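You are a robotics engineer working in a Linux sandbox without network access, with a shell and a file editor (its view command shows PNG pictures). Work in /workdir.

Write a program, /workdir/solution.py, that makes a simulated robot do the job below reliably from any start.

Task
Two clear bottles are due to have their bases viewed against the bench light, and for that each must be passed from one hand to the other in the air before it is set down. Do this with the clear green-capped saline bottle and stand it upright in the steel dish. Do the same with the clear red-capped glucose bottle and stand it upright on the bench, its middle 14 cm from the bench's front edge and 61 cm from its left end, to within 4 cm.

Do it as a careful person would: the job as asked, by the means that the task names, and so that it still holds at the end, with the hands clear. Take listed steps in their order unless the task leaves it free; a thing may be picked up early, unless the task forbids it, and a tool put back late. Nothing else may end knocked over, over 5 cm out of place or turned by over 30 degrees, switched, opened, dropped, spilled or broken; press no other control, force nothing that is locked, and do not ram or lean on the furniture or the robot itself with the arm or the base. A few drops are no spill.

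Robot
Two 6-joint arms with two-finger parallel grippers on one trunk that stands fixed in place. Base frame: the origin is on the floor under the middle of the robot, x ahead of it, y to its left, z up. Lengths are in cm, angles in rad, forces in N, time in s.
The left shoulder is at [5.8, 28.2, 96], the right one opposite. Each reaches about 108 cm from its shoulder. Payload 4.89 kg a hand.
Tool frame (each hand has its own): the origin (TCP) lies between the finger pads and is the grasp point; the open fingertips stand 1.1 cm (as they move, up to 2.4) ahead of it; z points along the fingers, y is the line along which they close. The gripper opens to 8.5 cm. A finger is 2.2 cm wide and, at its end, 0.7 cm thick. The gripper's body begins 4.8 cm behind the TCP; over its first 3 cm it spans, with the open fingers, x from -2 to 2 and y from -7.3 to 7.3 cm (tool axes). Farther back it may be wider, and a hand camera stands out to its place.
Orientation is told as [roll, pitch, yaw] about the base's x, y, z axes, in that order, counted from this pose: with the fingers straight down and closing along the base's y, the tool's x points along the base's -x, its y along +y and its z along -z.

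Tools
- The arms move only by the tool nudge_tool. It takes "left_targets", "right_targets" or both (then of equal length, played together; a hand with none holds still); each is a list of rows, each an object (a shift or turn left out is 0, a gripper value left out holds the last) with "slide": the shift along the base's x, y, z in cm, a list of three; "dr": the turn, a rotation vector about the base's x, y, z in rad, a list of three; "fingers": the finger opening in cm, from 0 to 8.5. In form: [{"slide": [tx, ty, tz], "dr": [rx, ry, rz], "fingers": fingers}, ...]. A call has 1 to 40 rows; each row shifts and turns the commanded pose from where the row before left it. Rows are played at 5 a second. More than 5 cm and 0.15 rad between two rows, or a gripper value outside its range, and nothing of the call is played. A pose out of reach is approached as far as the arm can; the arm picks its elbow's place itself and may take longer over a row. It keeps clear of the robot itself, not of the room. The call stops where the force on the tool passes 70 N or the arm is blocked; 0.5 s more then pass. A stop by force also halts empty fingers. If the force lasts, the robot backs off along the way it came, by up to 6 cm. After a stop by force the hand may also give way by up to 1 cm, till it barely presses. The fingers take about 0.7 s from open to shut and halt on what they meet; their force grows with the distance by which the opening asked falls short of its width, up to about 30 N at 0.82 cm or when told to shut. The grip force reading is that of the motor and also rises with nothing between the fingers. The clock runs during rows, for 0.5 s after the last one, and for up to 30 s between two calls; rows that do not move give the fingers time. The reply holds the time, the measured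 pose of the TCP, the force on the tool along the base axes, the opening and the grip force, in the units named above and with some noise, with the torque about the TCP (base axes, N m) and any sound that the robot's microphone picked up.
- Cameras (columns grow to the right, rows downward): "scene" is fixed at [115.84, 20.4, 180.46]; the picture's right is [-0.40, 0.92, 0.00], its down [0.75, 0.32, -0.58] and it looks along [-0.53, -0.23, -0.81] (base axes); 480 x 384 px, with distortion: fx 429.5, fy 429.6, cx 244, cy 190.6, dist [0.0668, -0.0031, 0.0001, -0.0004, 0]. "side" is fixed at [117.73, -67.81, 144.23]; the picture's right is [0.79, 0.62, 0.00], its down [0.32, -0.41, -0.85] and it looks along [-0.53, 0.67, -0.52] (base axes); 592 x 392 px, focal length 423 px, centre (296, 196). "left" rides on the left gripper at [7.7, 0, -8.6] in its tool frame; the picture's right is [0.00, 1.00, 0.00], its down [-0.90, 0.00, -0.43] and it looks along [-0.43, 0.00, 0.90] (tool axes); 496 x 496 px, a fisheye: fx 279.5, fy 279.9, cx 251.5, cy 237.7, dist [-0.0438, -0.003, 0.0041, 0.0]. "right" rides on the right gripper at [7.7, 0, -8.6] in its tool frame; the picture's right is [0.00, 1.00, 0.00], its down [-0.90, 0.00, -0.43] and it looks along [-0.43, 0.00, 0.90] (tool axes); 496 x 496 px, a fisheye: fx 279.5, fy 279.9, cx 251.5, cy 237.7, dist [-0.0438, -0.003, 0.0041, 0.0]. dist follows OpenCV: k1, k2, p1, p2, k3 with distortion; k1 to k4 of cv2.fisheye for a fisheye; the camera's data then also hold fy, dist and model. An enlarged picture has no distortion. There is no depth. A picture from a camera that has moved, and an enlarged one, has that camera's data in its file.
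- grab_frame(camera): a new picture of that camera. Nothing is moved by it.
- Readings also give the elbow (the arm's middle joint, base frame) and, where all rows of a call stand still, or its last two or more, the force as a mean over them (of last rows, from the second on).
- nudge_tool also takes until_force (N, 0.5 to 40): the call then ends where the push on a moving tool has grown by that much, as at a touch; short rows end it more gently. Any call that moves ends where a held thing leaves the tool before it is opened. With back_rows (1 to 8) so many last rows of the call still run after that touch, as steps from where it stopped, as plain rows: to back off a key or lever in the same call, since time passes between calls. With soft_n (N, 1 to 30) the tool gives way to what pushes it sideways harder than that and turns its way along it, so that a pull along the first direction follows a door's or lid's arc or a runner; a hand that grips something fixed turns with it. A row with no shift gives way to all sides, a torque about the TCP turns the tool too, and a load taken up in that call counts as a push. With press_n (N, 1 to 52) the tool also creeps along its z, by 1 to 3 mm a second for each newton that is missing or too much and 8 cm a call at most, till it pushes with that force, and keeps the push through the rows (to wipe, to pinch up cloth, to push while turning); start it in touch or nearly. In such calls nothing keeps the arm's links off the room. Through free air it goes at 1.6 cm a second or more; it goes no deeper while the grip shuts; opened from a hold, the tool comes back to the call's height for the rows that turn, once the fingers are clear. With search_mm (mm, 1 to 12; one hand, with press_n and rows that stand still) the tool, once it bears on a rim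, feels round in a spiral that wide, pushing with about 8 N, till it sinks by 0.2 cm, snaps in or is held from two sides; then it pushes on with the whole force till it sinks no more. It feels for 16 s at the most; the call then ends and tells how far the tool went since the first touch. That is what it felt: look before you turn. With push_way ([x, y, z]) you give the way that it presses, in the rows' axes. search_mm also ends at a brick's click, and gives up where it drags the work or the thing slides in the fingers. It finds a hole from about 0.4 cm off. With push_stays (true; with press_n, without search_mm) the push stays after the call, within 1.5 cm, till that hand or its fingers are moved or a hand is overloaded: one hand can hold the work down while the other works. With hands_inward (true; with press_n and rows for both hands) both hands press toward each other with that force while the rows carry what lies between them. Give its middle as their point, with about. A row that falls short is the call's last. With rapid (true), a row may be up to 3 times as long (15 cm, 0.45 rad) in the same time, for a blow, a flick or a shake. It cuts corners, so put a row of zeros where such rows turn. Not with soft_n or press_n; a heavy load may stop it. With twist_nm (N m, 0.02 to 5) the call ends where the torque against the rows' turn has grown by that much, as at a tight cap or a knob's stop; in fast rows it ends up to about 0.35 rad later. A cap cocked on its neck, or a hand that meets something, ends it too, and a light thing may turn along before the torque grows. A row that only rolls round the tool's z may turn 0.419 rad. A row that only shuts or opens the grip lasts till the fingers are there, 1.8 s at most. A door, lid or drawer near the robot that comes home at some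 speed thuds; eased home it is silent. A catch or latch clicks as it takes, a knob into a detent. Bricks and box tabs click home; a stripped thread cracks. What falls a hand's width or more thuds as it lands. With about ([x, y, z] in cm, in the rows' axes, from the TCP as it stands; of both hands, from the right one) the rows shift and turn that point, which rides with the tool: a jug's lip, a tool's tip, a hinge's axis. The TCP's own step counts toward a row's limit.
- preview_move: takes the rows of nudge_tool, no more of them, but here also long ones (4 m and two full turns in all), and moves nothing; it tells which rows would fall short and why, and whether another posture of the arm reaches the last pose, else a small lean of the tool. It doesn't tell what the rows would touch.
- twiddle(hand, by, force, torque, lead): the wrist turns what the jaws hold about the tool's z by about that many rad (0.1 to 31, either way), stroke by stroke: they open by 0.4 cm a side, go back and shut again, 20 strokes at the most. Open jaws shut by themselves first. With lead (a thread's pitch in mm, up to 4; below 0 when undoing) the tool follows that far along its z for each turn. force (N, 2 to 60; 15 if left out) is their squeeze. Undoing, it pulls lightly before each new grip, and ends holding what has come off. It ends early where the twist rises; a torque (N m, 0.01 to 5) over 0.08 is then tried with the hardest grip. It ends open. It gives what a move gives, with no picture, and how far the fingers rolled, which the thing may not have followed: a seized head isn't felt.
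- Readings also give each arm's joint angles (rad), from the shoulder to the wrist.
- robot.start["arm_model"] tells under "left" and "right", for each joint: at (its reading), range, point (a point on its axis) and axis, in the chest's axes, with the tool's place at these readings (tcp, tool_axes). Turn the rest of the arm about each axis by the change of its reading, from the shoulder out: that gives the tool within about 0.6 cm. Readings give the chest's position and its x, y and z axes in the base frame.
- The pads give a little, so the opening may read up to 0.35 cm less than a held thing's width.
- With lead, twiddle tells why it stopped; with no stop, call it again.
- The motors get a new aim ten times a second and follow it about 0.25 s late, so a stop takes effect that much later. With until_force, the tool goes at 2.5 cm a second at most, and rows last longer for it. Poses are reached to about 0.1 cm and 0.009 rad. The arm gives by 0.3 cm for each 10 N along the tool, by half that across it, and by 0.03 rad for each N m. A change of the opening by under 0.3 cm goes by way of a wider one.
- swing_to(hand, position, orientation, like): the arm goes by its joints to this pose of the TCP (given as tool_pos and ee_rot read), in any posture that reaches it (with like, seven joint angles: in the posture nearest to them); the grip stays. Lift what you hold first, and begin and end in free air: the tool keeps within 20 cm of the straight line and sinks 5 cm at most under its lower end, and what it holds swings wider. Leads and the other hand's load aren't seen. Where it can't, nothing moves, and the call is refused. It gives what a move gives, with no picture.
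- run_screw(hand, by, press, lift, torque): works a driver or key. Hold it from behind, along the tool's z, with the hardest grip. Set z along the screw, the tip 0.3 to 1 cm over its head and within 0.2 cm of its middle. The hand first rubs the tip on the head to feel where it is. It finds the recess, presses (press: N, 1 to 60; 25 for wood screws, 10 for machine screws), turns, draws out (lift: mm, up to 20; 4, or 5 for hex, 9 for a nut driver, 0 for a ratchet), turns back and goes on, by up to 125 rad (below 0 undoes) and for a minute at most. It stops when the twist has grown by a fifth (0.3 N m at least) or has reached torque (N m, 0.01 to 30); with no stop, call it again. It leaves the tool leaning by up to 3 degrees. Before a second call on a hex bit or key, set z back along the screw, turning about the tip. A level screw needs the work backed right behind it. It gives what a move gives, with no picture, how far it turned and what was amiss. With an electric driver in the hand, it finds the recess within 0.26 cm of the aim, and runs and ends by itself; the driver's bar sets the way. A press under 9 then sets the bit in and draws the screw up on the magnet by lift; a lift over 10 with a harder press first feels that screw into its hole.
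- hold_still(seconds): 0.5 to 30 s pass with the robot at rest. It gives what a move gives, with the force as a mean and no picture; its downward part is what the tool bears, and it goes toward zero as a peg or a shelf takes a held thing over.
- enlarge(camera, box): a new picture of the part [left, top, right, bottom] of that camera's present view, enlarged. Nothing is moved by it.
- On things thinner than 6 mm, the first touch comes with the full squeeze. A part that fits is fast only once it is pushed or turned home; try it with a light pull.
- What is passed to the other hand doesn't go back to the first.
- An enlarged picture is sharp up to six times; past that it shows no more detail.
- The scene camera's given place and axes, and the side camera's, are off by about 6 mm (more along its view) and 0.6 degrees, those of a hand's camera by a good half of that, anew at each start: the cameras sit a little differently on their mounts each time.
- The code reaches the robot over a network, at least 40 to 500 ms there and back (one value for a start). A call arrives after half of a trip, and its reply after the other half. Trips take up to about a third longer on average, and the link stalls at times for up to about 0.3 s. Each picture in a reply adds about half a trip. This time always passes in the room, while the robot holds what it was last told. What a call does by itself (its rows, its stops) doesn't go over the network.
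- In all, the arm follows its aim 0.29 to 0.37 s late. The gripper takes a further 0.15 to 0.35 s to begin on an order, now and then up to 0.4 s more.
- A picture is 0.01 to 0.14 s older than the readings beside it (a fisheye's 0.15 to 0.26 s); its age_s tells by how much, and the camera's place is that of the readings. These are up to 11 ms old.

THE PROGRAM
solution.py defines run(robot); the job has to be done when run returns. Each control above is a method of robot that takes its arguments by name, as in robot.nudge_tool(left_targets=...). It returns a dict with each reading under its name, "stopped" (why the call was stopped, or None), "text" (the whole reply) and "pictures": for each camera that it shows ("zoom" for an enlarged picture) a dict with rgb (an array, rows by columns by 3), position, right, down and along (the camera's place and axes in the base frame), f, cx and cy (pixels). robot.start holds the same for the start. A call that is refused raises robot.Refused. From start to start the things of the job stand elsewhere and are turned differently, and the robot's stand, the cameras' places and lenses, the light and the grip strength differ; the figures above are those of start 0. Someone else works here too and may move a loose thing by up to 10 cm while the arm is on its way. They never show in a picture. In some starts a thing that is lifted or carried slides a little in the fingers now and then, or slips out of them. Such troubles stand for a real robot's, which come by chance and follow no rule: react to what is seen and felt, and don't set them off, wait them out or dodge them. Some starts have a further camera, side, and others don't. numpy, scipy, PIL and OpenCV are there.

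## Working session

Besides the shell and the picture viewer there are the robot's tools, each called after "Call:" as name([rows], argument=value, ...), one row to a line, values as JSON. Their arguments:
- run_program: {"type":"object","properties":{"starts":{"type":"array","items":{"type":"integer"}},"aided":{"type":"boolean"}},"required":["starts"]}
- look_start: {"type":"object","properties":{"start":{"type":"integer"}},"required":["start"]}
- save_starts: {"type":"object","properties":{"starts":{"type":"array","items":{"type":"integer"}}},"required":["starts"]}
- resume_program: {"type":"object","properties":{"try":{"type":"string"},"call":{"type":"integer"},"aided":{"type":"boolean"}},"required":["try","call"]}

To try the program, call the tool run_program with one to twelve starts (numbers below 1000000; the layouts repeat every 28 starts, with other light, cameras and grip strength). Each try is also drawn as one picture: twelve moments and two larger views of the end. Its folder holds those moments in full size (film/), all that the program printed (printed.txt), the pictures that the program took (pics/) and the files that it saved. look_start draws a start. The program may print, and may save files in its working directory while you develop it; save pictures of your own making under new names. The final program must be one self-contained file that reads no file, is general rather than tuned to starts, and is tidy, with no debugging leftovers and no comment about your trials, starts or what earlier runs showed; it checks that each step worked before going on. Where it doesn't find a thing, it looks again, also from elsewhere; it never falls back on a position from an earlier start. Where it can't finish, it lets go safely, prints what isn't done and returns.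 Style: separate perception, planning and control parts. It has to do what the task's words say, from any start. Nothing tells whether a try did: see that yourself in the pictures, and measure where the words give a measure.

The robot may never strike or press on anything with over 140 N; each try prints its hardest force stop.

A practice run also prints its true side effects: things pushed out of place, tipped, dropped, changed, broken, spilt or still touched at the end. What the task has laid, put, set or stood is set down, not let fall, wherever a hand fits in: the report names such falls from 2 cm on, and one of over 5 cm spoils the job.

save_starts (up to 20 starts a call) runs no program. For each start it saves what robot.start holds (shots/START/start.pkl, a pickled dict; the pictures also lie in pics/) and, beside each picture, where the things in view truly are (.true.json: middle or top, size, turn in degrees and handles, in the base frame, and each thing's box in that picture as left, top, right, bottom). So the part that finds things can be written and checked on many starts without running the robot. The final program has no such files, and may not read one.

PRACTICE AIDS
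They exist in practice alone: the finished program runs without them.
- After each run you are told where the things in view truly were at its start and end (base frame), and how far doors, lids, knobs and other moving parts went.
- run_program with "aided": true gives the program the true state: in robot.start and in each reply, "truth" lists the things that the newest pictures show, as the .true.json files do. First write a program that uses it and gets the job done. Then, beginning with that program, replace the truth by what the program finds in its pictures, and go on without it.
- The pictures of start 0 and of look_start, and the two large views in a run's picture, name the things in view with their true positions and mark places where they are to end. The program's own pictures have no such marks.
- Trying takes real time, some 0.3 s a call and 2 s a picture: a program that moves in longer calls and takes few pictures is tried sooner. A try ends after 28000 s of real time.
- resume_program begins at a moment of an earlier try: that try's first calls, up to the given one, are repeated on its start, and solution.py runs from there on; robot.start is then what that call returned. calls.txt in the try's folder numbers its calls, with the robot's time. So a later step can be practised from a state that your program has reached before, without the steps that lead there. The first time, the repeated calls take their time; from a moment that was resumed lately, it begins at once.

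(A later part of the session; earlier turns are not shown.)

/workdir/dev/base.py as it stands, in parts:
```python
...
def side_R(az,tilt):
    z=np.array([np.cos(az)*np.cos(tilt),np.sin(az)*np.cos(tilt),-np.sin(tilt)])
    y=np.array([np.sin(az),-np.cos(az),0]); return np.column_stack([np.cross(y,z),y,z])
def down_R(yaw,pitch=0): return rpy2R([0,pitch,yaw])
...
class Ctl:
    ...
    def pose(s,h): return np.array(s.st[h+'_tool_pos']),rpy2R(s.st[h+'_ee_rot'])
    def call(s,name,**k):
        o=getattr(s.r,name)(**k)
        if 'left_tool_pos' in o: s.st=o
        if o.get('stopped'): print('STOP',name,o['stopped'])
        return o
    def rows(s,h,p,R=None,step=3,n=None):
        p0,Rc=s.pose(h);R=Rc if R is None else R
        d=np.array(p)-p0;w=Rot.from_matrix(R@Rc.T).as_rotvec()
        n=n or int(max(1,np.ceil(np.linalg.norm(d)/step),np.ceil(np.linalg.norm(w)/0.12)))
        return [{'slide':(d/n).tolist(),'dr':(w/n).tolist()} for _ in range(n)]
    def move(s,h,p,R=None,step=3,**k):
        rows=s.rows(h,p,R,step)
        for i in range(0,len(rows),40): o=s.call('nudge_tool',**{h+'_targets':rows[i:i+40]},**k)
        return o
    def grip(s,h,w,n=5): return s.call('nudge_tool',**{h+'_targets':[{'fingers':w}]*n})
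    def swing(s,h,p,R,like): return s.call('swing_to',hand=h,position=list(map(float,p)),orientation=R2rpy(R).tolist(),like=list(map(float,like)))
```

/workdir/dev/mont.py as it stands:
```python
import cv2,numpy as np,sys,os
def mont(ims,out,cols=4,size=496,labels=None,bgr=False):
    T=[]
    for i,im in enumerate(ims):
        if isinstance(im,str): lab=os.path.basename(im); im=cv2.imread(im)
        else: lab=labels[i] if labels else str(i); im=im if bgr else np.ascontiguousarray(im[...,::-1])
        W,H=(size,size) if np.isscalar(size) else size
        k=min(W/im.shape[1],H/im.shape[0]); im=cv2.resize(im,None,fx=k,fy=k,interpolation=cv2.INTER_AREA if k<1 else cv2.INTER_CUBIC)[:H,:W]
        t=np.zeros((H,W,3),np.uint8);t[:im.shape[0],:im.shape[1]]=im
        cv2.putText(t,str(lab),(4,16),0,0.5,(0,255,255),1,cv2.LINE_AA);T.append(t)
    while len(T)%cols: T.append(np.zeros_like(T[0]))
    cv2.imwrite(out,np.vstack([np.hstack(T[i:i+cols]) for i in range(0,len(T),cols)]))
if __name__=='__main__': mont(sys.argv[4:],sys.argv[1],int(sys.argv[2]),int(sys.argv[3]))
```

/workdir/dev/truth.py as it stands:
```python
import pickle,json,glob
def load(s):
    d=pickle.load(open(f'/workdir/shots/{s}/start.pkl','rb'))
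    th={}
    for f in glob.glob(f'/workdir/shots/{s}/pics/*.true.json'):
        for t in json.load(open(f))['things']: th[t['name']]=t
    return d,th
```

View /workdir/pics/a.png

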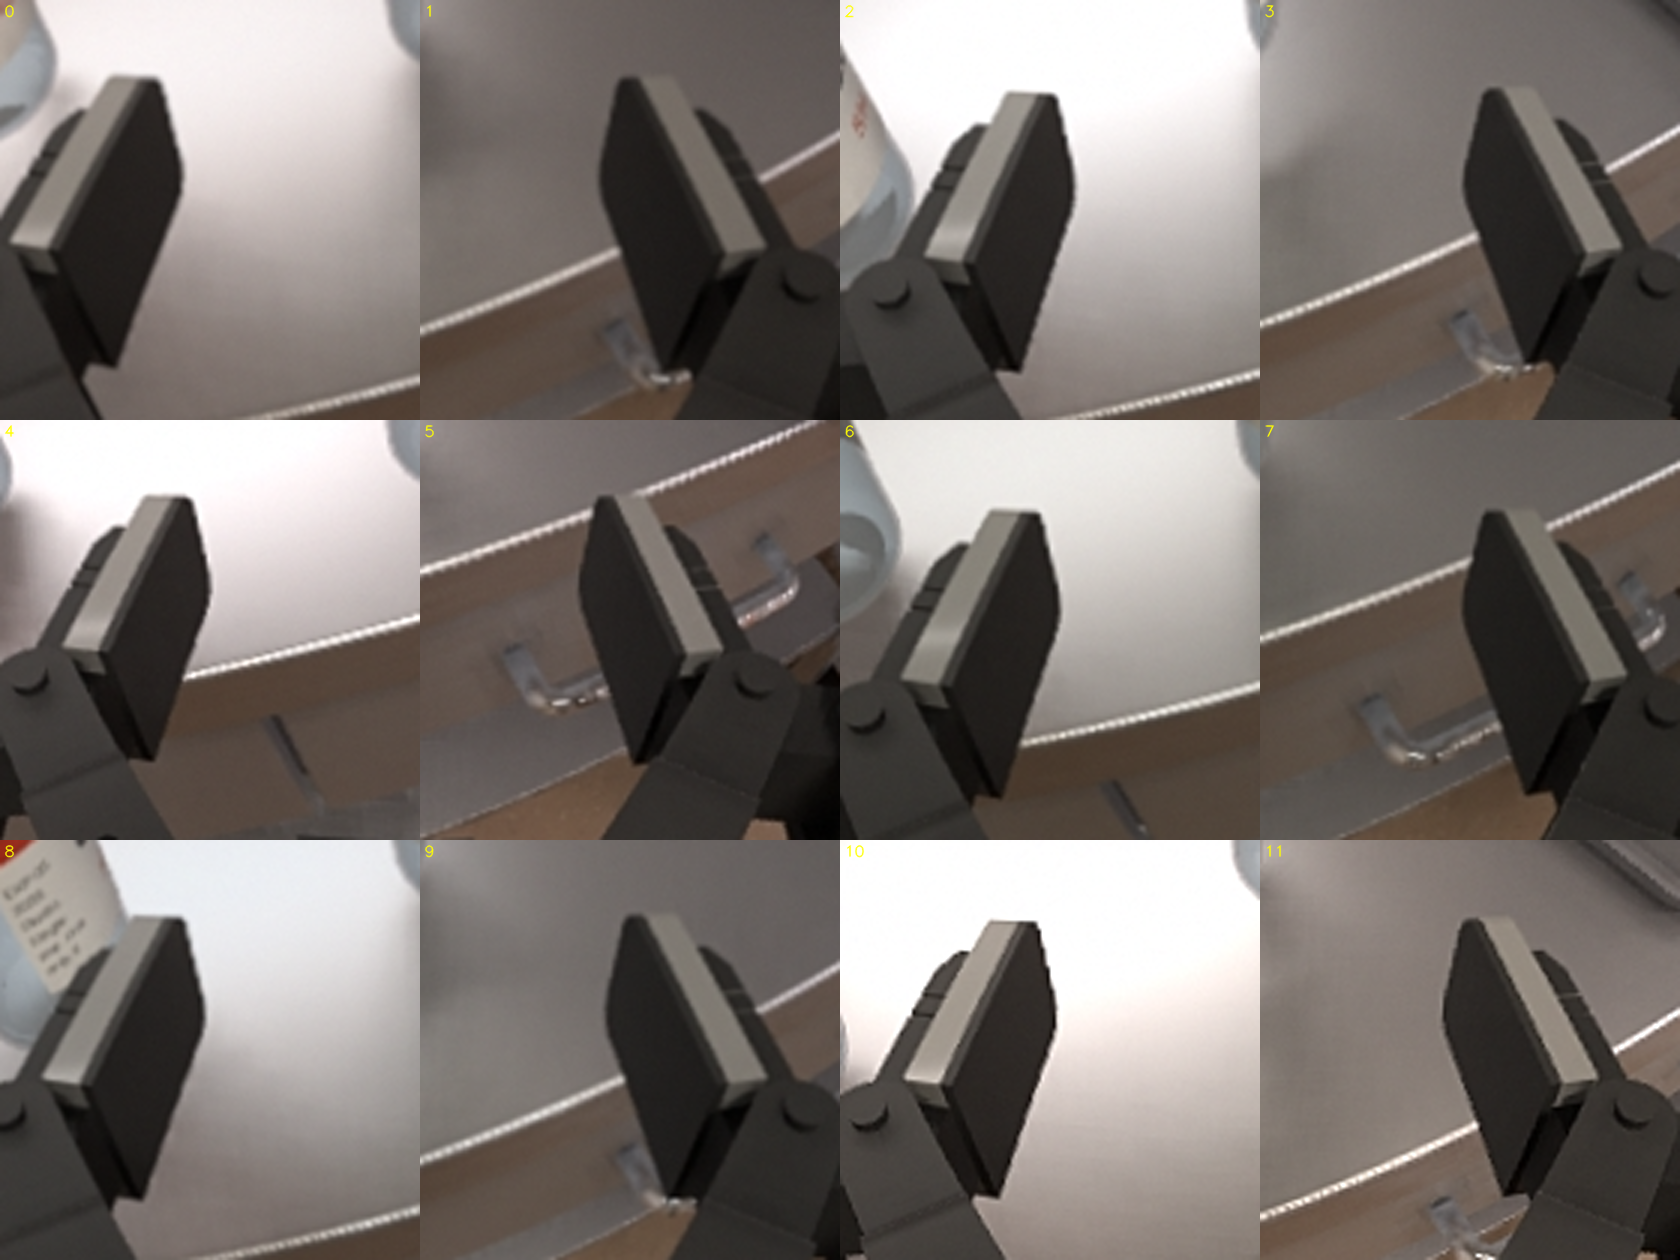

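```bash
cd /workdir; cat > dev/e4.py <<'E'
import pickle
np.set_printoptions(precision=2,suppress=True)
rad=np.radians
def run(robot):
    C=Ctl(robot);pics={};last={}
    SG={'left':1,'right':-1}
    def look(cam='scene',name=None):
        o=robot.grab_frame(camera=cam);T={t['name']:t for t in o['truth']}
        pics[name or len(pics)]=(o['pictures'][cam],o['truth'],{k:v for k,v in C.st.items() if k not in('pictures','text')})
        return T
    def rel(h,nm,tag,pic=False):
        T=look(h,f'{nm[:3]}_{tag}_{h}') if pic else {t['name']:t for t in C.st['truth']}
        if nm not in T: T=look()
        t=T[nm];p,R=C.pose(h);c=np.array(t['centre']);held=C.st[h+'_grip_force']>10
        key=(h,nm);v=(c-p)@R
        if held and key in last and np.abs(v-last[key]).max()>0.25: print(f"{C.st['time']:.1f} SLIDE {nm[:3]} {tag} {h[0]}",v-last[key],c,'t',t['tilt'],'w',C.st[h+'_gripper_width'])
        if held: last[key]=v
        else: last.pop(key,None)
        for n in ('saline bottle','glucose bottle','steel dish'):
            if n in T:
                c2=np.array(T[n]['centre'])
                if n in last and np.linalg.norm(c2-last[n])>0.7 and not(n==nm and max(C.st['left_grip_force'],C.st['right_grip_force'])>10): print(f"{C.st['time']:.1f} MOVED {n} {tag}",last[n],c2,p)
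                last[n]=c2
        return c
    def mv(*a,**k):
        o=C.move(*a,**k)
        for l in o['text'].split('\n'):
            if 'reach' in l or 'sound' in l or 'hear' in l or 'short' in l: print('  >>',l[:200])
    T={t['name']:t for t in robot.start['truth']}
    pics['start']=robot.start
    bench=T['steel bench']['top'];front=bench[0]-43.5;left=bench[1]+90.5
    rel('left','saline bottle','start')
    home=lambda h:(np.array([52,42,112.]),side_R(rad(-25),rad(25))) if h=='left' else (np.array([52,-28,112.]),side_R(0,rad(25)))
    o=robot.nudge_tool(left_targets=C.rows('left',[70,68,120],down_R(rad(-90)),n=16),right_targets=C.rows('right',[46,-14,118],n=16));C.st=o
    look('left','b68');mv('left',[70,76,120]);look('left','b76');mv('left',[69,84,120]);look('left','b84')
    C.swing('right',*home('right'),[0.3,-0.11,0,1.87,-0.09,-1.86,0.08])
    mv('left',[54,46,120],down_R(0),step=4)
    C.swing('left',*home('left'),[0.,-0.11,0,1.87,-0.09,-1.5,0.08])
    look('left','home_left');look('right','home_right');look('scene','home_scene')
    try:
      for nm,g,r in (('saline bottle','left','right'),('glucose bottle','right','left')):
       hg,hr,tg,tr=-1.2,6.9,8,15
       for tr_ in range(3):
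        b=rel(g,nm,'home');az=np.arctan2(b[1]-42*SG[g],b[0]-6);R=side_R(az,rad(tg));u=np.array([np.cos(az),np.sin(az),0])
        mv(g,b-u*17+[0,0,4],R);b=rel(g,nm,'pre',1);mv(g,b-u*8+[0,0,hg+1],R);b=rel(g,nm,'pre2',1)
        mv(g,b+[0,0,hg],R,step=1.5);C.grip(g,0,2);rel(g,nm,'grip',1)
        mv(g,b+[0,0,hg+7],R,step=1.5);b=rel(g,nm,'lift')
        if b[2]<102:
            look(g,'lost');C.grip(g,8.5);p,Rg=C.pose(g);mv(g,p-Rg[:,2]*14,Rg);continue
        H=np.array([front+12,bench[1]-12 if g=='left' else bench[1]+8,105+hg])
        ag,ar=(rad(-52),rad(50)) if g=='left' else (rad(48),rad(-58))
        mv(g,H,side_R(ag,rad(tg)),step=2);b=rel(g,nm,'at',1)
        if b[2]<102:
            look(g,'lost');C.grip(g,8.5);p,Rg=C.pose(g);mv(g,p-Rg[:,2]*14,Rg);continue
        break
       if 1:
        R=side_R(ar,rad(tr));u=np.array([np.cos(ar),np.sin(ar),0])
        C.grip(r,6.2,1);mv(r,b-u*9+[0,0,hr],R);rel(r,nm,'rpre',1);b=rel(g,nm,'rpre')
        if b[2]<102: return
        mv(r,b+[0,0,hr],R,step=1.2,until_force=6);rel(r,nm,'rin',1);rel(g,nm,'rin')
        C.grip(r,0,2);rel(r,nm,'both');rel(g,nm,'both')
        C.grip(g,8.5,4);rel(r,nm,'rel',1)
        p,Rg=C.pose(g);mv(g,p-Rg[:,2]*12,Rg,step=2);rel(r,nm,'ret')
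        mv(g,*home(g));b=rel(r,nm,'ghome');off=C.pose(r)[0]-b
        if b[2]<102: return
        T=look('scene','mid_'+nm[:3])
        if r=='right':
            goal=np.array(T['steel dish']['centre'][:2]+[98.4]);az=rad(np.interp(goal[1],[-50,-20],[-45,0]))
        else: goal=np.array([front+14,left-61,98.]);az=0
        R=side_R(az,rad(tr));mv(r,goal+[0,0,off[2]+4.5],R,step=2);b=rel(r,nm,'over',1)
        if b[2]<100: return
        mv(r,goal+[0,0,off[2]-1],R,step=0.4,until_force=5);rel(r,nm,'down')
        C.grip(r,8.5,4);p,_=C.pose(r);mv(r,p-R[:,2]*12,R,step=2);rel(r,nm,'end',1);mv(r,*home(r))
    finally:
      C.call('hold_still',seconds=1);look('left','fin_left');look('right','fin_right')
      pickle.dump(pics,open('pics.pkl','wb'))
E
sed -i "s/if o.get('stopped'): print/if o.get('stopped') and 'as much as' not in o['stopped']: print/" dev/base.py
cat dev/base.py dev/e4.py > solution.py
```

```text
(no output)
```

Call:
run_program(starts=[1,6,9,10,11,12,13,14,16,18,21,25], aided=true)

```text
start 1: the program ran to its end; ended at 136 s after 71 calls; force stops 0; side effects: none; picture: runs/007_start1/film.png
truly, at the start (base frame, cm): saline bottle middle [77.9, -8.8, 98.0], turned 84.0 degrees; steel dish middle [77.0, -43.0, 91.0], turned -13.0 degrees; glucose bottle middle [80.4, 10.7, 98.0], turned -28.0 degrees; steel bench top [108.5, -0.5, 90.0], turned -90.0 degrees
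truly, at the end (base frame, cm): saline bottle middle [77.0, -43.1, 98.4], turned -23.0 degrees; steel dish middle [77.0, -43.0, 91.0], turned -13.0 degrees; glucose bottle middle [79.1, 29.1, 98.0], turned 43.0 degrees; steel bench top [108.5, -0.5, 90.0], turned -90.0 degrees
truly, parts that move: left bench drawer slides from 0 (shut) to 400 (open) mm: 0 at the start, 0 to 0 on the way, 0 at the end; right bench drawer slides from 0 (shut) to 400 (open) mm: 0 at the start, 0 to 0 on the way, 0 at the end
65.8 SLIDE sal over r [-0.26  0.03  0.03] [ 77.  -43.  102.8] t 0 w 3.71

start 6: the program ran to its end; ended at 113 s after 71 calls; force stops 0; side effects: none; picture: runs/007_start6/film.png
truly, at the start (base frame, cm): saline bottle middle [74.2, -4.5, 98.0], turned -70.0 degrees; steel dish middle [76.1, -40.3, 91.0], turned 87.0 degrees; glucose bottle middle [75.8, 16.5, 98.0], turned -40.0 degrees; steel bench top [108.5, 4.5, 90.0], turned -90.0 degrees; stop button middle [54.0, -63.9, 131.2], slid to -0.0 (shut 0.0, open 0.5); wetted ampicillin vial middle [95.5, -13.0, 93.2], turned -100.0 degrees
truly, at the end (base frame, cm): saline bottle middle [76.3, -40.6, 98.4], turned -166.0 degrees; steel dish middle [76.1, -40.3, 91.0], turned 87.0 degrees; glucose bottle middle [79.2, 33.8, 98.0], turned 27.0 degrees; steel bench top [108.5, 4.5, 90.0], turned -90.0 degrees; stop button middle [54.0, -63.9, 131.2], slid to -0.0 (shut 0.0, open 0.5)
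truly, parts that move: stop button slides from 0 (shut) to 5 (open) mm: -0 at the start, -0 to -0 on the way, -0 at the end; left bench drawer slides from 0 (shut) to 400 (open) mm: 0 at the start, 0 to 0 on the way, 0 at the end; right bench drawer slides from 0 (shut) to 400 (open) mm: 0 at the start, 0 to 0 on the way, 0 at the end
56.0 SLIDE sal over r [-0.35 -0.03  0.04] [ 76.2 -40.3 102.5] t 0 w 3.69

start 9: the program ran to its end; ended at 133 s after 84 calls; force stops 0; side effects: none; picture: runs/007_start9/film.png
truly, at the start (base frame, cm): saline bottle middle [84.0, -1.0, 98.0], turned -27.0 degrees; steel dish middle [81.2, -22.5, 91.0], turned 173.0 degrees; glucose bottle middle [84.7, 19.6, 98.0], turned -83.0 degrees; steel bench top [113.5, 9.5, 90.0], turned -90.0 degrees
truly, at the end (base frame, cm): saline bottle middle [81.2, -22.5, 98.4], turned -119.0 degrees; steel dish middle [81.2, -22.5, 91.0], turned 173.0 degrees; glucose bottle middle [84.1, 38.9, 98.0], turned -12.0 degrees; steel bench top [113.5, 9.5, 90.0], turned -90.0 degrees
truly, parts that move: right bench drawer slides from 0 (shut) to 400 (open) mm: 0 at the start, 0 to 0 on the way, 0 at the end; left bench drawer slides from 0 (shut) to 400 (open) mm: 0 at the start, 0 to 0 on the way, 0 at the end; stop button slides from 0 (shut) to 5 (open) mm: -0 at the start, -0 to -0 on the way, -0 at the end; speed dial turns from 0 (shut) to 90 (open) degrees: 0 at the start, 0 to 0 on the way, 0 at the end
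33.7 MOVED saline bottle at [ 84.   -0.9 104.9] [82.1 -2.2 98. ] [ 81.98  -2.54 103.89]
73.4 SLIDE sal over r [-0.54  0.09  0.11] [ 81.2 -22.6 102.4] t 0 w 3.68

start 10: the program ran to its end; ended at 109 s after 71 calls; force stops 0; side effects: none; picture: runs/007_start10/film.png
truly, at the start (base frame, cm): saline bottle middle [79.3, -3.7, 98.0], turned -72.0 degrees; steel dish middle [75.3, -33.7, 91.0], turned -144.0 degrees; glucose bottle middle [81.5, 14.0, 98.0], turned 62.0 degrees; steel bench top [108.5, 4.5, 90.0], turned -90.0 degrees
truly, at the end (base frame, cm): saline bottle middle [75.2, -33.9, 98.4], turned -161.0 degrees; steel dish middle [75.3, -33.7, 91.0], turned -144.0 degrees; glucose bottle middle [78.5, 34.1, 98.0], turned 133.0 degrees; steel bench top [108.5, 4.5, 90.0], turned -90.0 degrees
truly, parts that move: left bench drawer slides from 0 (shut) to 400 (open) mm: 0 at the start, 0 to 0 on the way, 0 at the end; right bench drawer slides from 0 (shut) to 400 (open) mm: 0 at the start, 0 to 0 on the way, 0 at the end; stop button slides from 0 (shut) to 5 (open) mm: -0 at the start, -0 to -0 on the way, -0 at the end

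start 11: the program ran to its end; ended at 132 s after 71 calls; force stops 0; side effects: none; picture: runs/007_start11/film.png
truly, at the start (base frame, cm): saline bottle middle [79.0, -6.9, 98.0], turned 17.0 degrees; steel dish middle [74.9, -28.6, 91.0], turned -12.0 degrees; glucose bottle middle [81.4, 15.9, 98.0], turned 155.0 degrees; steel bench top [108.5, 4.5, 90.0], turned -90.0 degrees
truly, at the end (base frame, cm): saline bottle middle [75.1, -28.6, 98.4], turned -64.0 degrees; steel dish middle [74.9, -28.6, 91.0], turned -12.0 degrees; glucose bottle middle [79.1, 34.4, 98.0], turned -137.0 degrees; steel bench top [108.5, 4.5, 90.0], turned -90.0 degrees
truly, parts that move: right bench drawer slides from 0 (shut) to 400 (open) mm: 0 at the start, 0 to 0 on the way, 0 at the end; left bench drawer slides from 0 (shut) to 400 (open) mm: 0 at the start, 0 to 0 on the way, 0 at the end; stop button slides from 0 (shut) to 5 (open) mm: -0 at the start, -0 to -0 on the way, -0 at the end

start 12: the program ran to its end; ended at 116 s after 71 calls; force stops 0; side effects: none; picture: runs/007_start12/film.png
truly, at the start (base frame, cm): saline bottle middle [79.1, -6.4, 98.0], turned 76.0 degrees; steel dish middle [82.1, -36.0, 91.0], turned -14.0 degrees; glucose bottle middle [78.6, 14.5, 98.0], turned -139.0 degrees; steel bench top [113.5, 4.5, 90.0], turned -90.0 degrees; stop button middle [59.0, -63.9, 131.2], slid to -0.0 (shut 0.0, open 0.5); speed dial middle [58.5, -64.5, 139.0], turned to 0.0 degrees (shut 0.0, open 90.0)
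truly, at the end (base frame, cm): saline bottle middle [82.4, -36.1, 98.4], turned -16.0 degrees; steel dish middle [82.1, -36.0, 91.0], turned -14.0 degrees; glucose bottle middle [84.0, 33.7, 98.0], turned -69.0 degrees; steel bench top [113.5, 4.5, 90.0], turned -90.0 degrees; stop button middle [59.0, -63.9, 131.2], slid to -0.0 (shut 0.0, open 0.5)
truly, parts that move: stop button slides from 0 (shut) to 5 (open) mm: -0 at the start, -0 to -0 on the way, -0 at the end; speed dial turns from 0 (shut) to 90 (open) degrees: 0 at the start, 0 to 0 on the way, 0 at the end; right bench drawer slides from 0 (shut) to 400 (open) mm: 0 at the start, 0 to 0 on the way, 0 at the end; left bench drawer slides from 0 (shut) to 400 (open) mm: 0 at the start, 0 to 0 on the way, 0 at the end

start 13: the program ran to its end; ended at 131 s after 71 calls; force stops 0; side effects: none; picture: runs/007_start13/film.png
truly, at the start (base frame, cm): saline bottle middle [81.3, -10.8, 98.0], turned 165.0 degrees; steel dish middle [79.8, -31.2, 91.0], turned -26.0 degrees; glucose bottle middle [81.4, 9.1, 98.0], turned 93.0 degrees; steel bench top [113.5, -0.5, 90.0], turned -90.0 degrees
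truly, at the end (base frame, cm): saline bottle middle [79.6, -31.2, 98.4], turned 83.0 degrees; steel dish middle [79.8, -31.2, 91.0], turned -26.0 degrees; glucose bottle middle [83.8, 29.1, 98.0], turned 166.0 degrees; steel bench top [113.5, -0.5, 90.0], turned -90.0 degrees
truly, parts that move: right bench drawer slides from 0 (shut) to 400 (open) mm: 0 at the start, 0 to 0 on the way, 0 at the end; left bench drawer slides from 0 (shut) to 400 (open) mm: 0 at the start, 0 to 0 on the way, 0 at the end

start 14: the program ran to its end; ended at 112 s after 71 calls; force stops 0; side effects: none; picture: runs/007_start14/film.png
truly, at the start (base frame, cm): saline bottle middle [79.6, -3.9, 98.0], turned 134.0 degrees; steel dish middle [75.0, -42.3, 91.0], turned 164.0 degrees; glucose bottle middle [81.2, 13.2, 98.0], turned 158.0 degrees; steel bench top [108.5, 4.5, 90.0], turned -90.0 degrees; stop button middle [54.0, -63.9, 131.2], slid to -0.0 (shut 0.0, open 0.5)
truly, at the end (base frame, cm): saline bottle middle [74.9, -42.4, 98.4], turned 30.0 degrees; steel dish middle [75.0, -42.3, 91.0], turned 164.0 degrees; glucose bottle middle [79.0, 34.1, 98.0], turned -132.0 degrees; steel bench top [108.5, 4.5, 90.0], turned -90.0 degrees; stop button middle [54.0, -63.9, 131.2], slid to -0.0 (shut 0.0, open 0.5)
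truly, parts that move: stop button slides from 0 (shut) to 5 (open) mm: -0 at the start, -0 to -0 on the way, -0 at the end; right bench drawer slides from 0 (shut) to 400 (open) mm: 0 at the start, 0 to 0 on the way, 0 at the end; left bench drawer slides from 0 (shut) to 400 (open) mm: 0 at the start, 0 to 0 on the way, 0 at the end; speed dial turns from 0 (shut) to 90 (open) degrees: 0 at the start, 0 to 0 on the way, 0 at the end

start 16: the program ran to its end; ended at 142 s after 82 calls; force stops 0; side effects: none; picture: runs/007_start16/film.png
truly, at the start (base frame, cm): saline bottle middle [68.2, -0.7, 98.0], turned 44.0 degrees; steel dish middle [70.4, -22.3, 91.0], turned -37.0 degrees; glucose bottle middle [68.9, 18.8, 98.0], turned -128.0 degrees; steel bench top [103.5, 9.5, 90.0], turned -90.0 degrees; stop button middle [49.0, -58.9, 131.2], slid to -0.0 (shut 0.0, open 0.5)
truly, at the end (base frame, cm): saline bottle middle [70.4, -22.3, 98.4], turned -29.0 degrees; steel dish middle [70.4, -22.3, 91.0], turned -37.0 degrees; glucose bottle middle [74.0, 38.9, 98.0], turned -66.0 degrees; steel bench top [103.5, 9.5, 90.0], turned -90.0 degrees; stop button middle [49.0, -58.9, 131.2], slid to -0.0 (shut 0.0, open 0.5); left bench drawer middle [78.6, 35.3, 77.2], slid to 0.0 (shut 0.0, open 40.0)
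truly, parts that move: stop button slides from 0 (shut) to 5 (open) mm: -0 at the start, -0 to -0 on the way, -0 at the end; left bench drawer slides from 0 (shut) to 400 (open) mm: 0 at the start, 0 to 0 on the way, 0 at the end; right bench drawer slides from 0 (shut) to 400 (open) mm: 0 at the start, 0 to 0 on the way, 0 at the end; speed dial turns from 0 (shut) to 90 (open) degrees: 0 at the start, 0 to 0 on the way, 0 at the end
37.5 SLIDE sal lift l [-7.4  -0.04  1.18] [68.4 -0.8 98. ] t 0 w 4.06
82.8 SLIDE sal down r [-0.38  0.04  0.14] [ 70.5 -22.3  98.4] t 0 w 3.68

start 18: the program ran to its end; ended at 118 s after 71 calls; force stops 0; side effects: none; picture: runs/007_start18/film.png
truly, at the start (base frame, cm): saline bottle middle [82.0, 0.0, 98.0], turned -90.0 degrees; steel dish middle [81.1, -34.4, 91.0], turned 30.0 degrees; glucose bottle middle [85.1, 20.2, 98.0], turned -38.0 degrees; steel bench top [113.5, 9.5, 90.0], turned -90.0 degrees
truly, at the end (base frame, cm): saline bottle middle [81.1, -34.4, 98.4], turned 176.0 degrees; steel dish middle [81.1, -34.4, 91.0], turned 30.0 degrees; glucose bottle middle [84.1, 38.8, 98.0], turned 29.0 degrees; steel bench top [113.5, 9.5, 90.0], turned -90.0 degrees; stop button middle [59.0, -58.9, 131.2], slid to -0.0 (shut 0.0, open 0.5); main switch middle [58.5, -67.1, 131.2], turned to 90.0 degrees (shut 0.0, open 90.0)
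truly, parts that move: stop button slides from 0 (shut) to 5 (open) mm: -0 at the start, -0 to -0 on the way, -0 at the end; main switch turns from 0 (shut) to 90 (open) degrees: 90 at the start, 90 to 90 on the way, 90 at the end; right bench drawer slides from 0 (shut) to 400 (open) mm: 0 at the start, 0 to 0 on the way, 0 at the end; left bench drawer slides from 0 (shut) to 400 (open) mm: 0 at the start, 0 to 0 on the way, 0 at the end; speed dial turns from 0 (shut) to 90 (open) degrees: 0 at the start, 0 to 0 on the way, 0 at the end

start 21: the program ran to its end; ended at 118 s after 71 calls; force stops 0; side effects: none; picture: runs/007_start21/film.png
truly, at the start (base frame, cm): saline bottle middle [84.2, -6.2, 98.0], turned 153.0 degrees; steel dish middle [75.3, -43.5, 91.0], turned -13.0 degrees; glucose bottle middle [80.0, 16.3, 98.0], turned -27.0 degrees; steel bench top [108.5, 4.5, 90.0], turned -90.0 degrees; stop button middle [54.0, -63.9, 131.2], slid to -0.0 (shut 0.0, open 0.5); speed dial middle [53.5, -64.5, 139.0], turned to 0.0 degrees (shut 0.0, open 90.0)
truly, at the end (base frame, cm): saline bottle middle [75.3, -43.6, 98.4], turned 48.0 degrees; steel dish middle [75.3, -43.5, 91.0], turned -13.0 degrees; glucose bottle middle [79.3, 34.0, 98.0], turned 42.0 degrees; steel bench top [108.5, 4.5, 90.0], turned -90.0 degrees; stop button middle [54.0, -63.9, 131.2], slid to -0.0 (shut 0.0, open 0.5)
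truly, parts that move: stop button slides from 0 (shut) to 5 (open) mm: -0 at the start, -0 to -0 on the way, -0 at the end; speed dial turns from 0 (shut) to 90 (open) degrees: 0 at the start, 0 to 0 on the way, 0 at the end; right bench drawer slides from 0 (shut) to 400 (open) mm: 0 at the start, 0 to 0 on the way, 0 at the end; left bench drawer slides from 0 (shut) to 400 (open) mm: 0 at the start, 0 to 0 on the way, 0 at the end

start 25: the program ran to its end; ended at 149 s after 79 calls; force stops 0; side effects: none; picture: runs/007_start25/film.png
truly, at the start (base frame, cm): saline bottle middle [79.6, -4.0, 98.0], turned -54.0 degrees; steel dish middle [76.2, -47.4, 91.0], turned 149.0 degrees; glucose bottle middle [79.7, 16.3, 98.0], turned -133.0 degrees; steel bench top [108.5, 4.5, 90.0], turned -90.0 degrees
truly, at the end (base frame, cm): saline bottle middle [76.2, -47.4, 98.4], turned 169.0 degrees; steel dish middle [76.2, -47.4, 91.0], turned 149.0 degrees; glucose bottle middle [77.5, 22.8, 98.0], turned -94.0 degrees; steel bench top [108.5, 4.5, 90.0], turned -90.0 degrees; lab beaker middle [99.0, 26.0, 94.7], turned -70.0 degrees; left bench drawer middle [83.6, 30.3, 77.2], slid to 0.0 (shut 0.0, open 40.0); ink pad middle [100.0, 55.0, 90.8], turned -90.0 degrees; bottle cap middle [117.0, 25.0, 105.3], turned -80.0 degrees; sterile water bottle middle [117.0, 25.0, 97.9], turned -80.0 degrees
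truly, parts that move: right bench drawer slides from 0 (shut) to 400 (open) mm: 0 at the start, 0 to 0 on the way, 0 at the end; left bench drawer slides from 0 (shut) to 400 (open) mm: 0 at the start, 0 to 0 on the way, 0 at the end; side shutter slides from 0 (shut) to 235 (open) mm: 0 at the start, 0 to 0 on the way, 0 at the end; stop button slides from 0 (shut) to 5 (open) mm: -0 at the start, -0 to -0 on the way, -0 at the end
39.7 MOVED saline bottle at [ 79.8  -4.1 105. ] [77.2 -7.5 98. ] [ 76.94  -7.53 103.76]
STOP nudge_tool stopped in row 11 (left hand): the held thing left the tool; the commanded pose is now the measured one
145.0 SLIDE glu over l [-4.7   8.51  1.64] [77.5 22.8 98. ] t 0 w 0.0
```

```bash
cd /workdir/dev; python3 -c "
from mont import mont
import pickle
ims=[];L=[]
for s,ks in ((9,('b68','b76','b84','home_left')),(1,('b68','b84','home_right','sal_over_right')),(25,('sal_at_left','sal_rpre_right','sal_rin_right','lost'))):
    P=pickle.load(open(f'../runs/007_start{s}/pics.pkl','rb'))
    for k in ks: ims.append(P[k][0]['rgb']);L.append(f'{s} {k}')
mont(ims,'../pics/a.png',4,440,L)
"
```

```text
(no output)
```

View /workdir/pics/a.png

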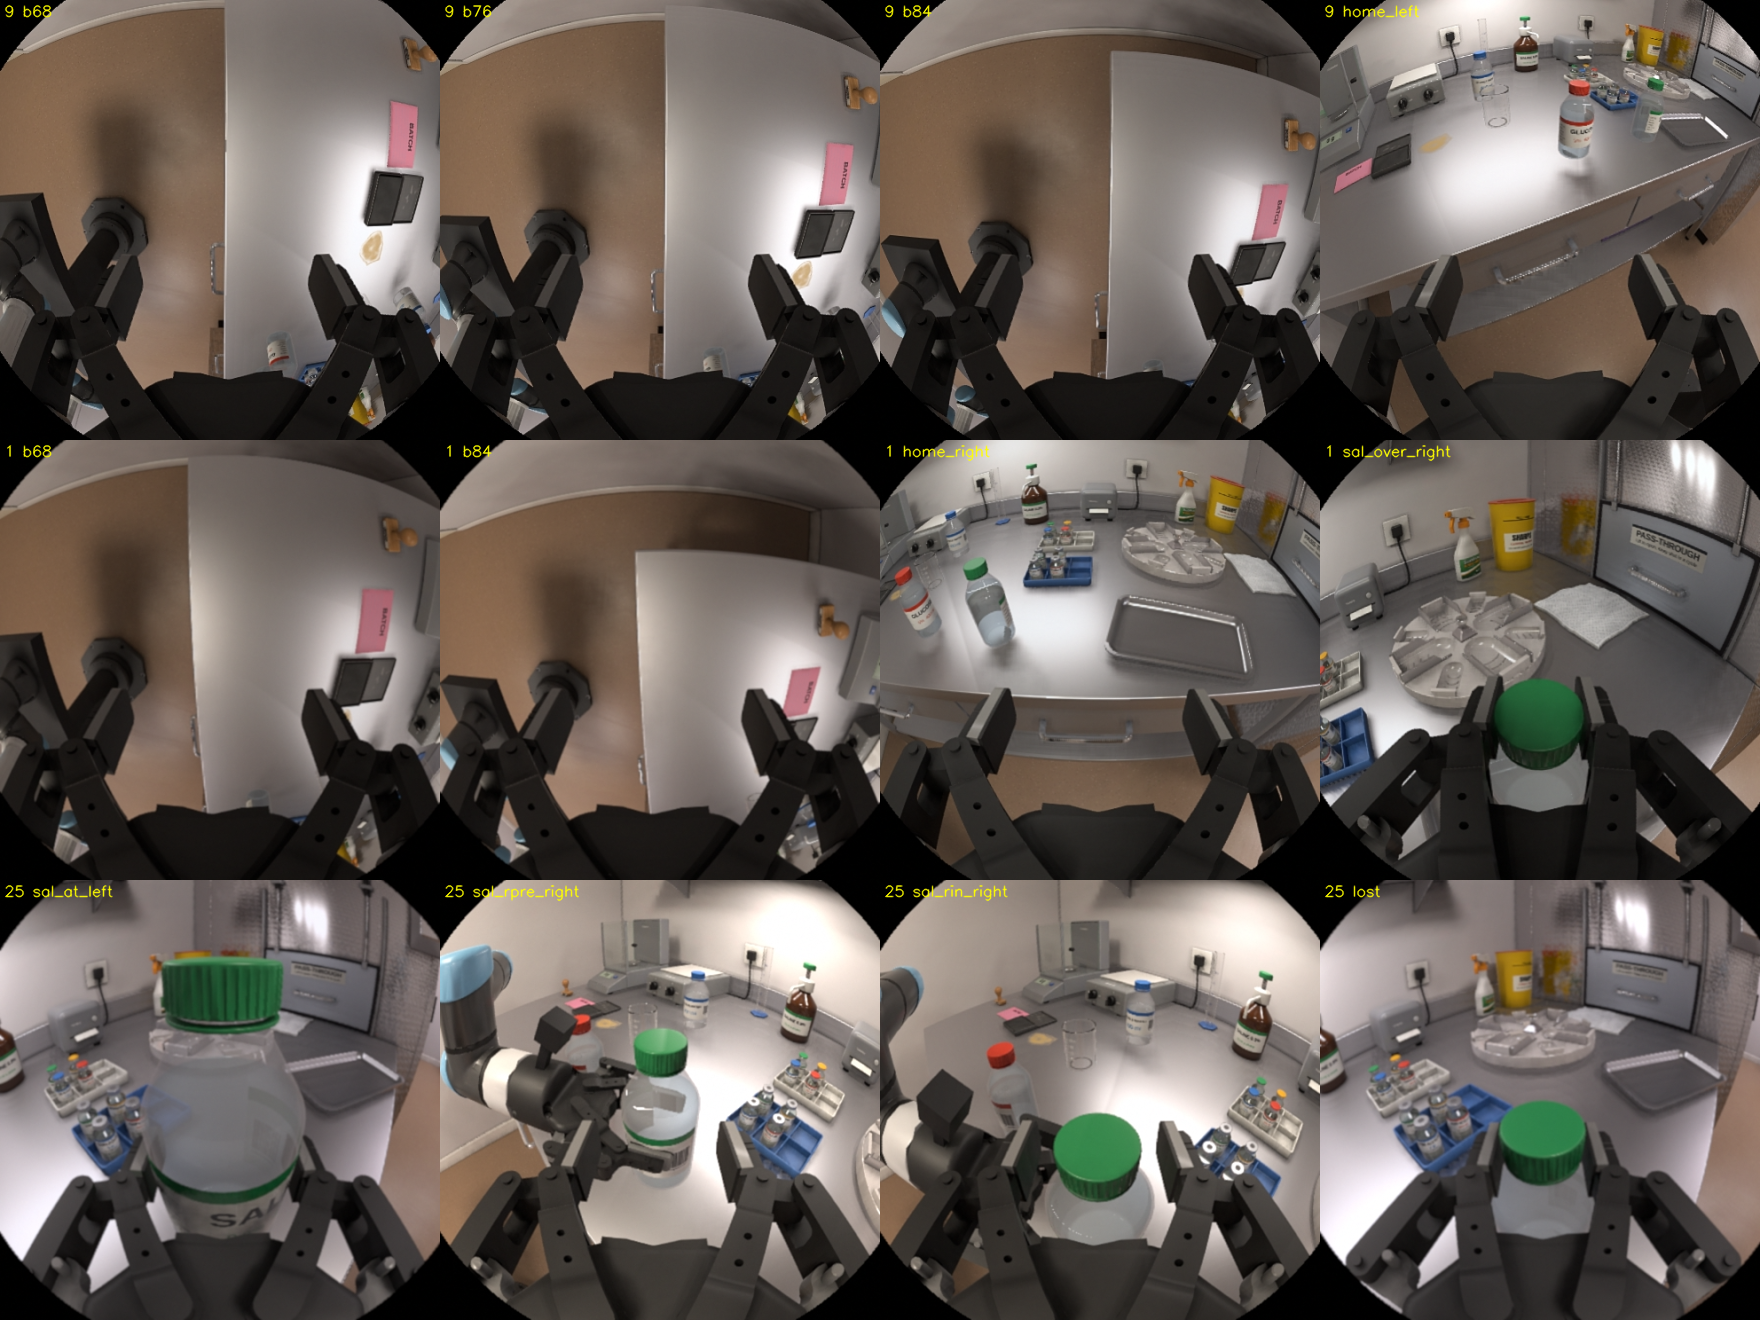

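```bash
mkdir -p /workdir/src; cd /workdir/src; cat > p0_head.py <<'E'
"""Pass two clear bottles from hand to hand in the air and stand each at its place.

Both hands work nearly level. The giver takes a bottle by its body, the other hand takes it over
by the cap and sets it down. Lengths are in cm and forces in N, in the robot's base frame.

Parts: geometry, perception, planning, control, and the job itself.
"""
import itertools
from dataclasses import dataclass, field

import cv2
import numpy as np
from scipy import ndimage
from scipy.optimize import least_squares, minimize
from scipy.spatial.transform import Rotation

# The job
FROM_FRONT_EDGE = 14.0
FROM_LEFT_END = 61.0
PLACE_TOLERANCE = 4.0

# The things
BOTTLE_HEIGHT = 16.0
BOTTLE_RADIUS = 3.4
CAP_RADIUS = 1.9
CAP_MIDDLE = 15.0                   # above the bottle's base
DISH_SIZE = (26.0, 15.0)
DISH_RIM = 2.0                      # above the bench
DISH_FLOOR = 0.4

# The robot
HANDS = ("left", "right")
SIDE = {"left": 1.0, "right": -1.0}
OTHER = {"left": "right", "right": "left"}
FULLY_OPEN = 8.5
UP = np.array([0.0, 0.0, 1.0])
FINGERS_DOWN = np.diag([-1.0, 1.0, -1.0])
rad = np.radians


# ======================================================================================
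# Geometry
# ======================================================================================

def unit(v):
    return v / np.linalg.norm(v, axis=-1, keepdims=True)


def level(heading):
    """The level unit vector with this heading."""
    return np.array([np.cos(heading), np.sin(heading), 0.0])


def flat_distance(a, b):
    return float(np.hypot(a[0] - b[0], a[1] - b[1]))


def turn(rotation_vector):
    return Rotation.from_rotvec(rotation_vector).as_matrix()


def turn_between(start, end):
    """The rotation vector that takes one set of axes to another."""
    return Rotation.from_matrix(end @ start.T).as_rotvec()


def angle_between(a, b):
    return float(np.arccos(np.clip(unit(a) @ unit(b), -1.0, 1.0)))


def tool_axes(heading, dip):
    """Axes of a tool that points along a heading, dipped below level, with its camera on top."""
    z = np.cos(dip) * level(heading) - np.sin(dip) * UP
    y = np.cross(level(heading), UP)
    return np.column_stack([np.cross(y, z), y, z])


@dataclass
class Pose:
    """The place of a TCP and its tool's axes (as columns)."""
    at: np.ndarray
    axes: np.ndarray

    @property
    def heading(self):
        ahead = np.cross(UP, self.axes[:, 1])
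        return float(np.arctan2(ahead[1], ahead[0]))

    def shifted(self, by):
        return Pose(self.at + by, self.axes)

    def to_base(self, points):
        return self.at + np.asarray(points) @ self.axes.T

    def to_tool(self, points):
        return (np.asarray(points) - self.at) @ self.axes

    def toward(self, other, share):
        return Pose(self.at + share * (other.at - self.at),
                    turn(share * turn_between(self.axes, other.axes)) @ self.axes)

    def steps_to(self, other, length, angle):
        """In how many steps of at most this length and angle the other pose is reached."""
        return max(np.linalg.norm(other.at - self.at) / length,
                   np.linalg.norm(turn_between(self.axes, other.axes)) / angle)


class View:
    """A picture with its camera; offset is the error of the camera's mount, in its own axes."""

    def __init__(self, picture, offset=(0.0, 0.0, 0.0)):
        self.rgb = np.asarray(picture["rgb"])
        self.axes = np.array([picture["right"], picture["down"], picture["along"]], float)
        self.position = np.array(picture["position"], float) + np.asarray(offset) @ self.axes
        self.focal = np.array([picture["f"], picture.get("fy", picture["f"])], float)
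        self.centre = np.array([picture["cx"], picture["cy"]], float)
        self.fisheye = picture.get("model") == "fisheye"
        self.dist = np.array(picture.get("dist", np.zeros(5)), float)

    def project(self, points):
        """Pixels of points; those behind the camera land outside the picture."""
        v = (np.asarray(points, float) - self.position) @ self.axes.T
        k = self.dist
        if self.fisheye:
            r = np.hypot(v[..., 0], v[..., 1]) + 1e-9
            t = np.minimum(np.arctan2(r, v[..., 2]), 1.5)
            s = t * t
            u = v[..., :2] * (t * (1 + s * (k[0] + s * (k[1] + s * (k[2] + s * k[3])))) / r)[..., None]
        else:
            u = v[..., :2] / np.maximum(v[..., 2:], 1e-3)
            u *= np.minimum(1.0, 1.3 / (np.linalg.norm(u, axis=-1, keepdims=True) + 1e-9))
            x, y = u[..., 0], u[..., 1]
            s = x * x + y * y
            gain = 1 + s * (k[0] + s * (k[1] + s * k[4]))
            u = np.stack([x * gain + 2 * k[2] * x * y + k[3] * (s + 2 * x * x),
                          y * gain + 2 * k[3] * x * y + k[2] * (s + 2 * y * y)], -1)
        return u * self.focal + self.centre

    def rays(self, pixels):
        """Unit directions of pixels (n by 2)."""
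        matrix = np.array([[self.focal[0], 0, self.centre[0]], [0, self.focal[1], self.centre[1]], [0, 0, 1]])
        undistort = cv2.fisheye.undistortPoints if self.fisheye else cv2.undistortPoints
        flat = undistort(np.asarray(pixels, float).reshape(-1, 1, 2), matrix, self.dist).reshape(-1, 2)
        return unit(np.column_stack([flat, np.ones(len(flat))]) @ self.axes)

    def shows(self, points, margin=3):
        """Which points fall inside the picture (and inside a fisheye's image circle)."""
        pixels = self.project(points)
        size = np.array(self.rgb.shape[1::-1])
        inside = np.all((pixels >= margin) & (pixels <= size - 1 - margin), axis=-1)
        if self.fisheye:
            inside &= np.linalg.norm(pixels - size / 2, axis=-1) < 0.555 * size[0] - margin
        return inside

    def sample(self, image, points):
        """The values of an image of this view at a 2D array of points."""
        pixels = self.project(points).astype(np.float32)
        return cv2.remap(image, pixels[..., 0], pixels[..., 1], cv2.INTER_LINEAR, borderMode=cv2.BORDER_REPLICATE)

    def log_brightness(self):
        return np.log(self.rgb.astype(np.float32).mean(axis=2) + 8.0)


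def level_grid(x_range, y_range, z, step):
    """Points of a level plane; rows run along x and columns along y."""
    x, y = np.meshgrid(np.arange(*x_range, step), np.arange(*y_range, step), indexing="ij")
    return np.stack([x, y, np.full_like(x, z)], -1)


E
cd ../dev; cat > data.py <<'E'
import pickle,glob,sys,numpy as np
sys.path.insert(0,'/workdir/src')
from scipy.spatial.transform import Rotation
def runs(pat='007_*'):
    for f in sorted(glob.glob(f'/workdir/runs/{pat}/pics.pkl')): yield f.split('/')[-2],pickle.load(open(f,'rb'))
def lib(*names):
    ns={}
    exec(compile(''.join(open(f).read() for f in sorted(glob.glob('/workdir/src/p*.py')) if not names or f.split('/')[-1][:2] in names),'lib','exec'),sys.modules['__main__'].__dict__)
def T(truth): return {t['name']:t for t in truth}
def R_of(st,h): return Rotation.from_euler('xyz',st[h+'_ee_rot']).as_matrix()@np.diag([-1.,1,-1])
E
cat > t_col.py <<'E'
from data import *; lib('p0')
from truth import load
from mont import mont
# colour statistics of caps and background
G=[];R=[];FL=[];B=[]
def cap(v,c):
    P=np.array(c)+[0,0,7.1]
    if not v.shows(P,8): return None
    u=v.project(P).round().astype(int);r=int(max(1,v.focal[0]*0.9/np.linalg.norm(P-v.position)))
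    return v.rgb[max(0,u[1]-r):u[1]+r+1,u[0]-r:u[0]+r+1].reshape(-1,3).astype(float)
def feat(p):
    r,g,b=p.T
    return (g-np.maximum(r,b))/(g+10),(r-g-1.5*np.abs(g-b))/(r+10)
out=[]
for s in range(40):
    d,th=load(s)
    for cam in ('scene','side'):
        v=View(d['pictures'][cam]);g=cap(v,th['saline bottle']['centre']);r=cap(v,th['glucose bottle']['centre'])
        a=feat(v.rgb.reshape(-1,3).astype(float))
        out.append([np.percentile(feat(g)[0],30) if g is not None else 1,np.percentile(feat(r)[1],30) if r is not None else 1,np.percentile(a[0],97),np.percentile(a[1],95)])
out=np.array(out);np.set_printoptions(precision=2,suppress=True);print(np.percentile(out,[0,5,20,50,95,100],axis=0))
out=[]
for n,P in runs():
    for k,e in P.items():
        if k=='start' or not(k.endswith('left') or k.endswith('right')): continue
        v=View(e[0]);th=T(e[1]);a=feat(v.rgb.reshape(-1,3).astype(float))
        g=cap(v,th['saline bottle']['centre']) if 'saline bottle' in th and k[:3]=='sal' else None;r=cap(v,th['glucose bottle']['centre']) if 'glucose bottle' in th and k[:3]=='glu' else None
        out.append([np.percentile(feat(g)[0],10) if g is not None else np.nan,np.percentile(feat(r)[1],10) if r is not None else np.nan,np.percentile(a[0],88),np.percentile(a[1],88)])
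print(np.nanpercentile(np.array(out),[0,5,20,50,95,100],axis=0))
E
python3 t_col.py
```

```text
[[-0.06  0.05 -0.06 -0.02]
 [ 0.09  0.23 -0.04 -0.  ]
 [ 0.27  0.4  -0.03  0.02]
 [ 0.34  0.47 -0.01  0.04]
 [ 0.4   0.5   0.    0.08]
 [ 0.42  0.51  0.03  0.29]]
[[-0.18 -0.06 -0.1  -0.04]
 [-0.05 -0.01 -0.07 -0.01]
 [ 0.26  0.36 -0.05  0.01]
 [ 0.37  0.48 -0.03  0.02]
 [ 0.42  0.51  0.    0.05]
 [ 0.43  0.52  0.02  0.07]]
```

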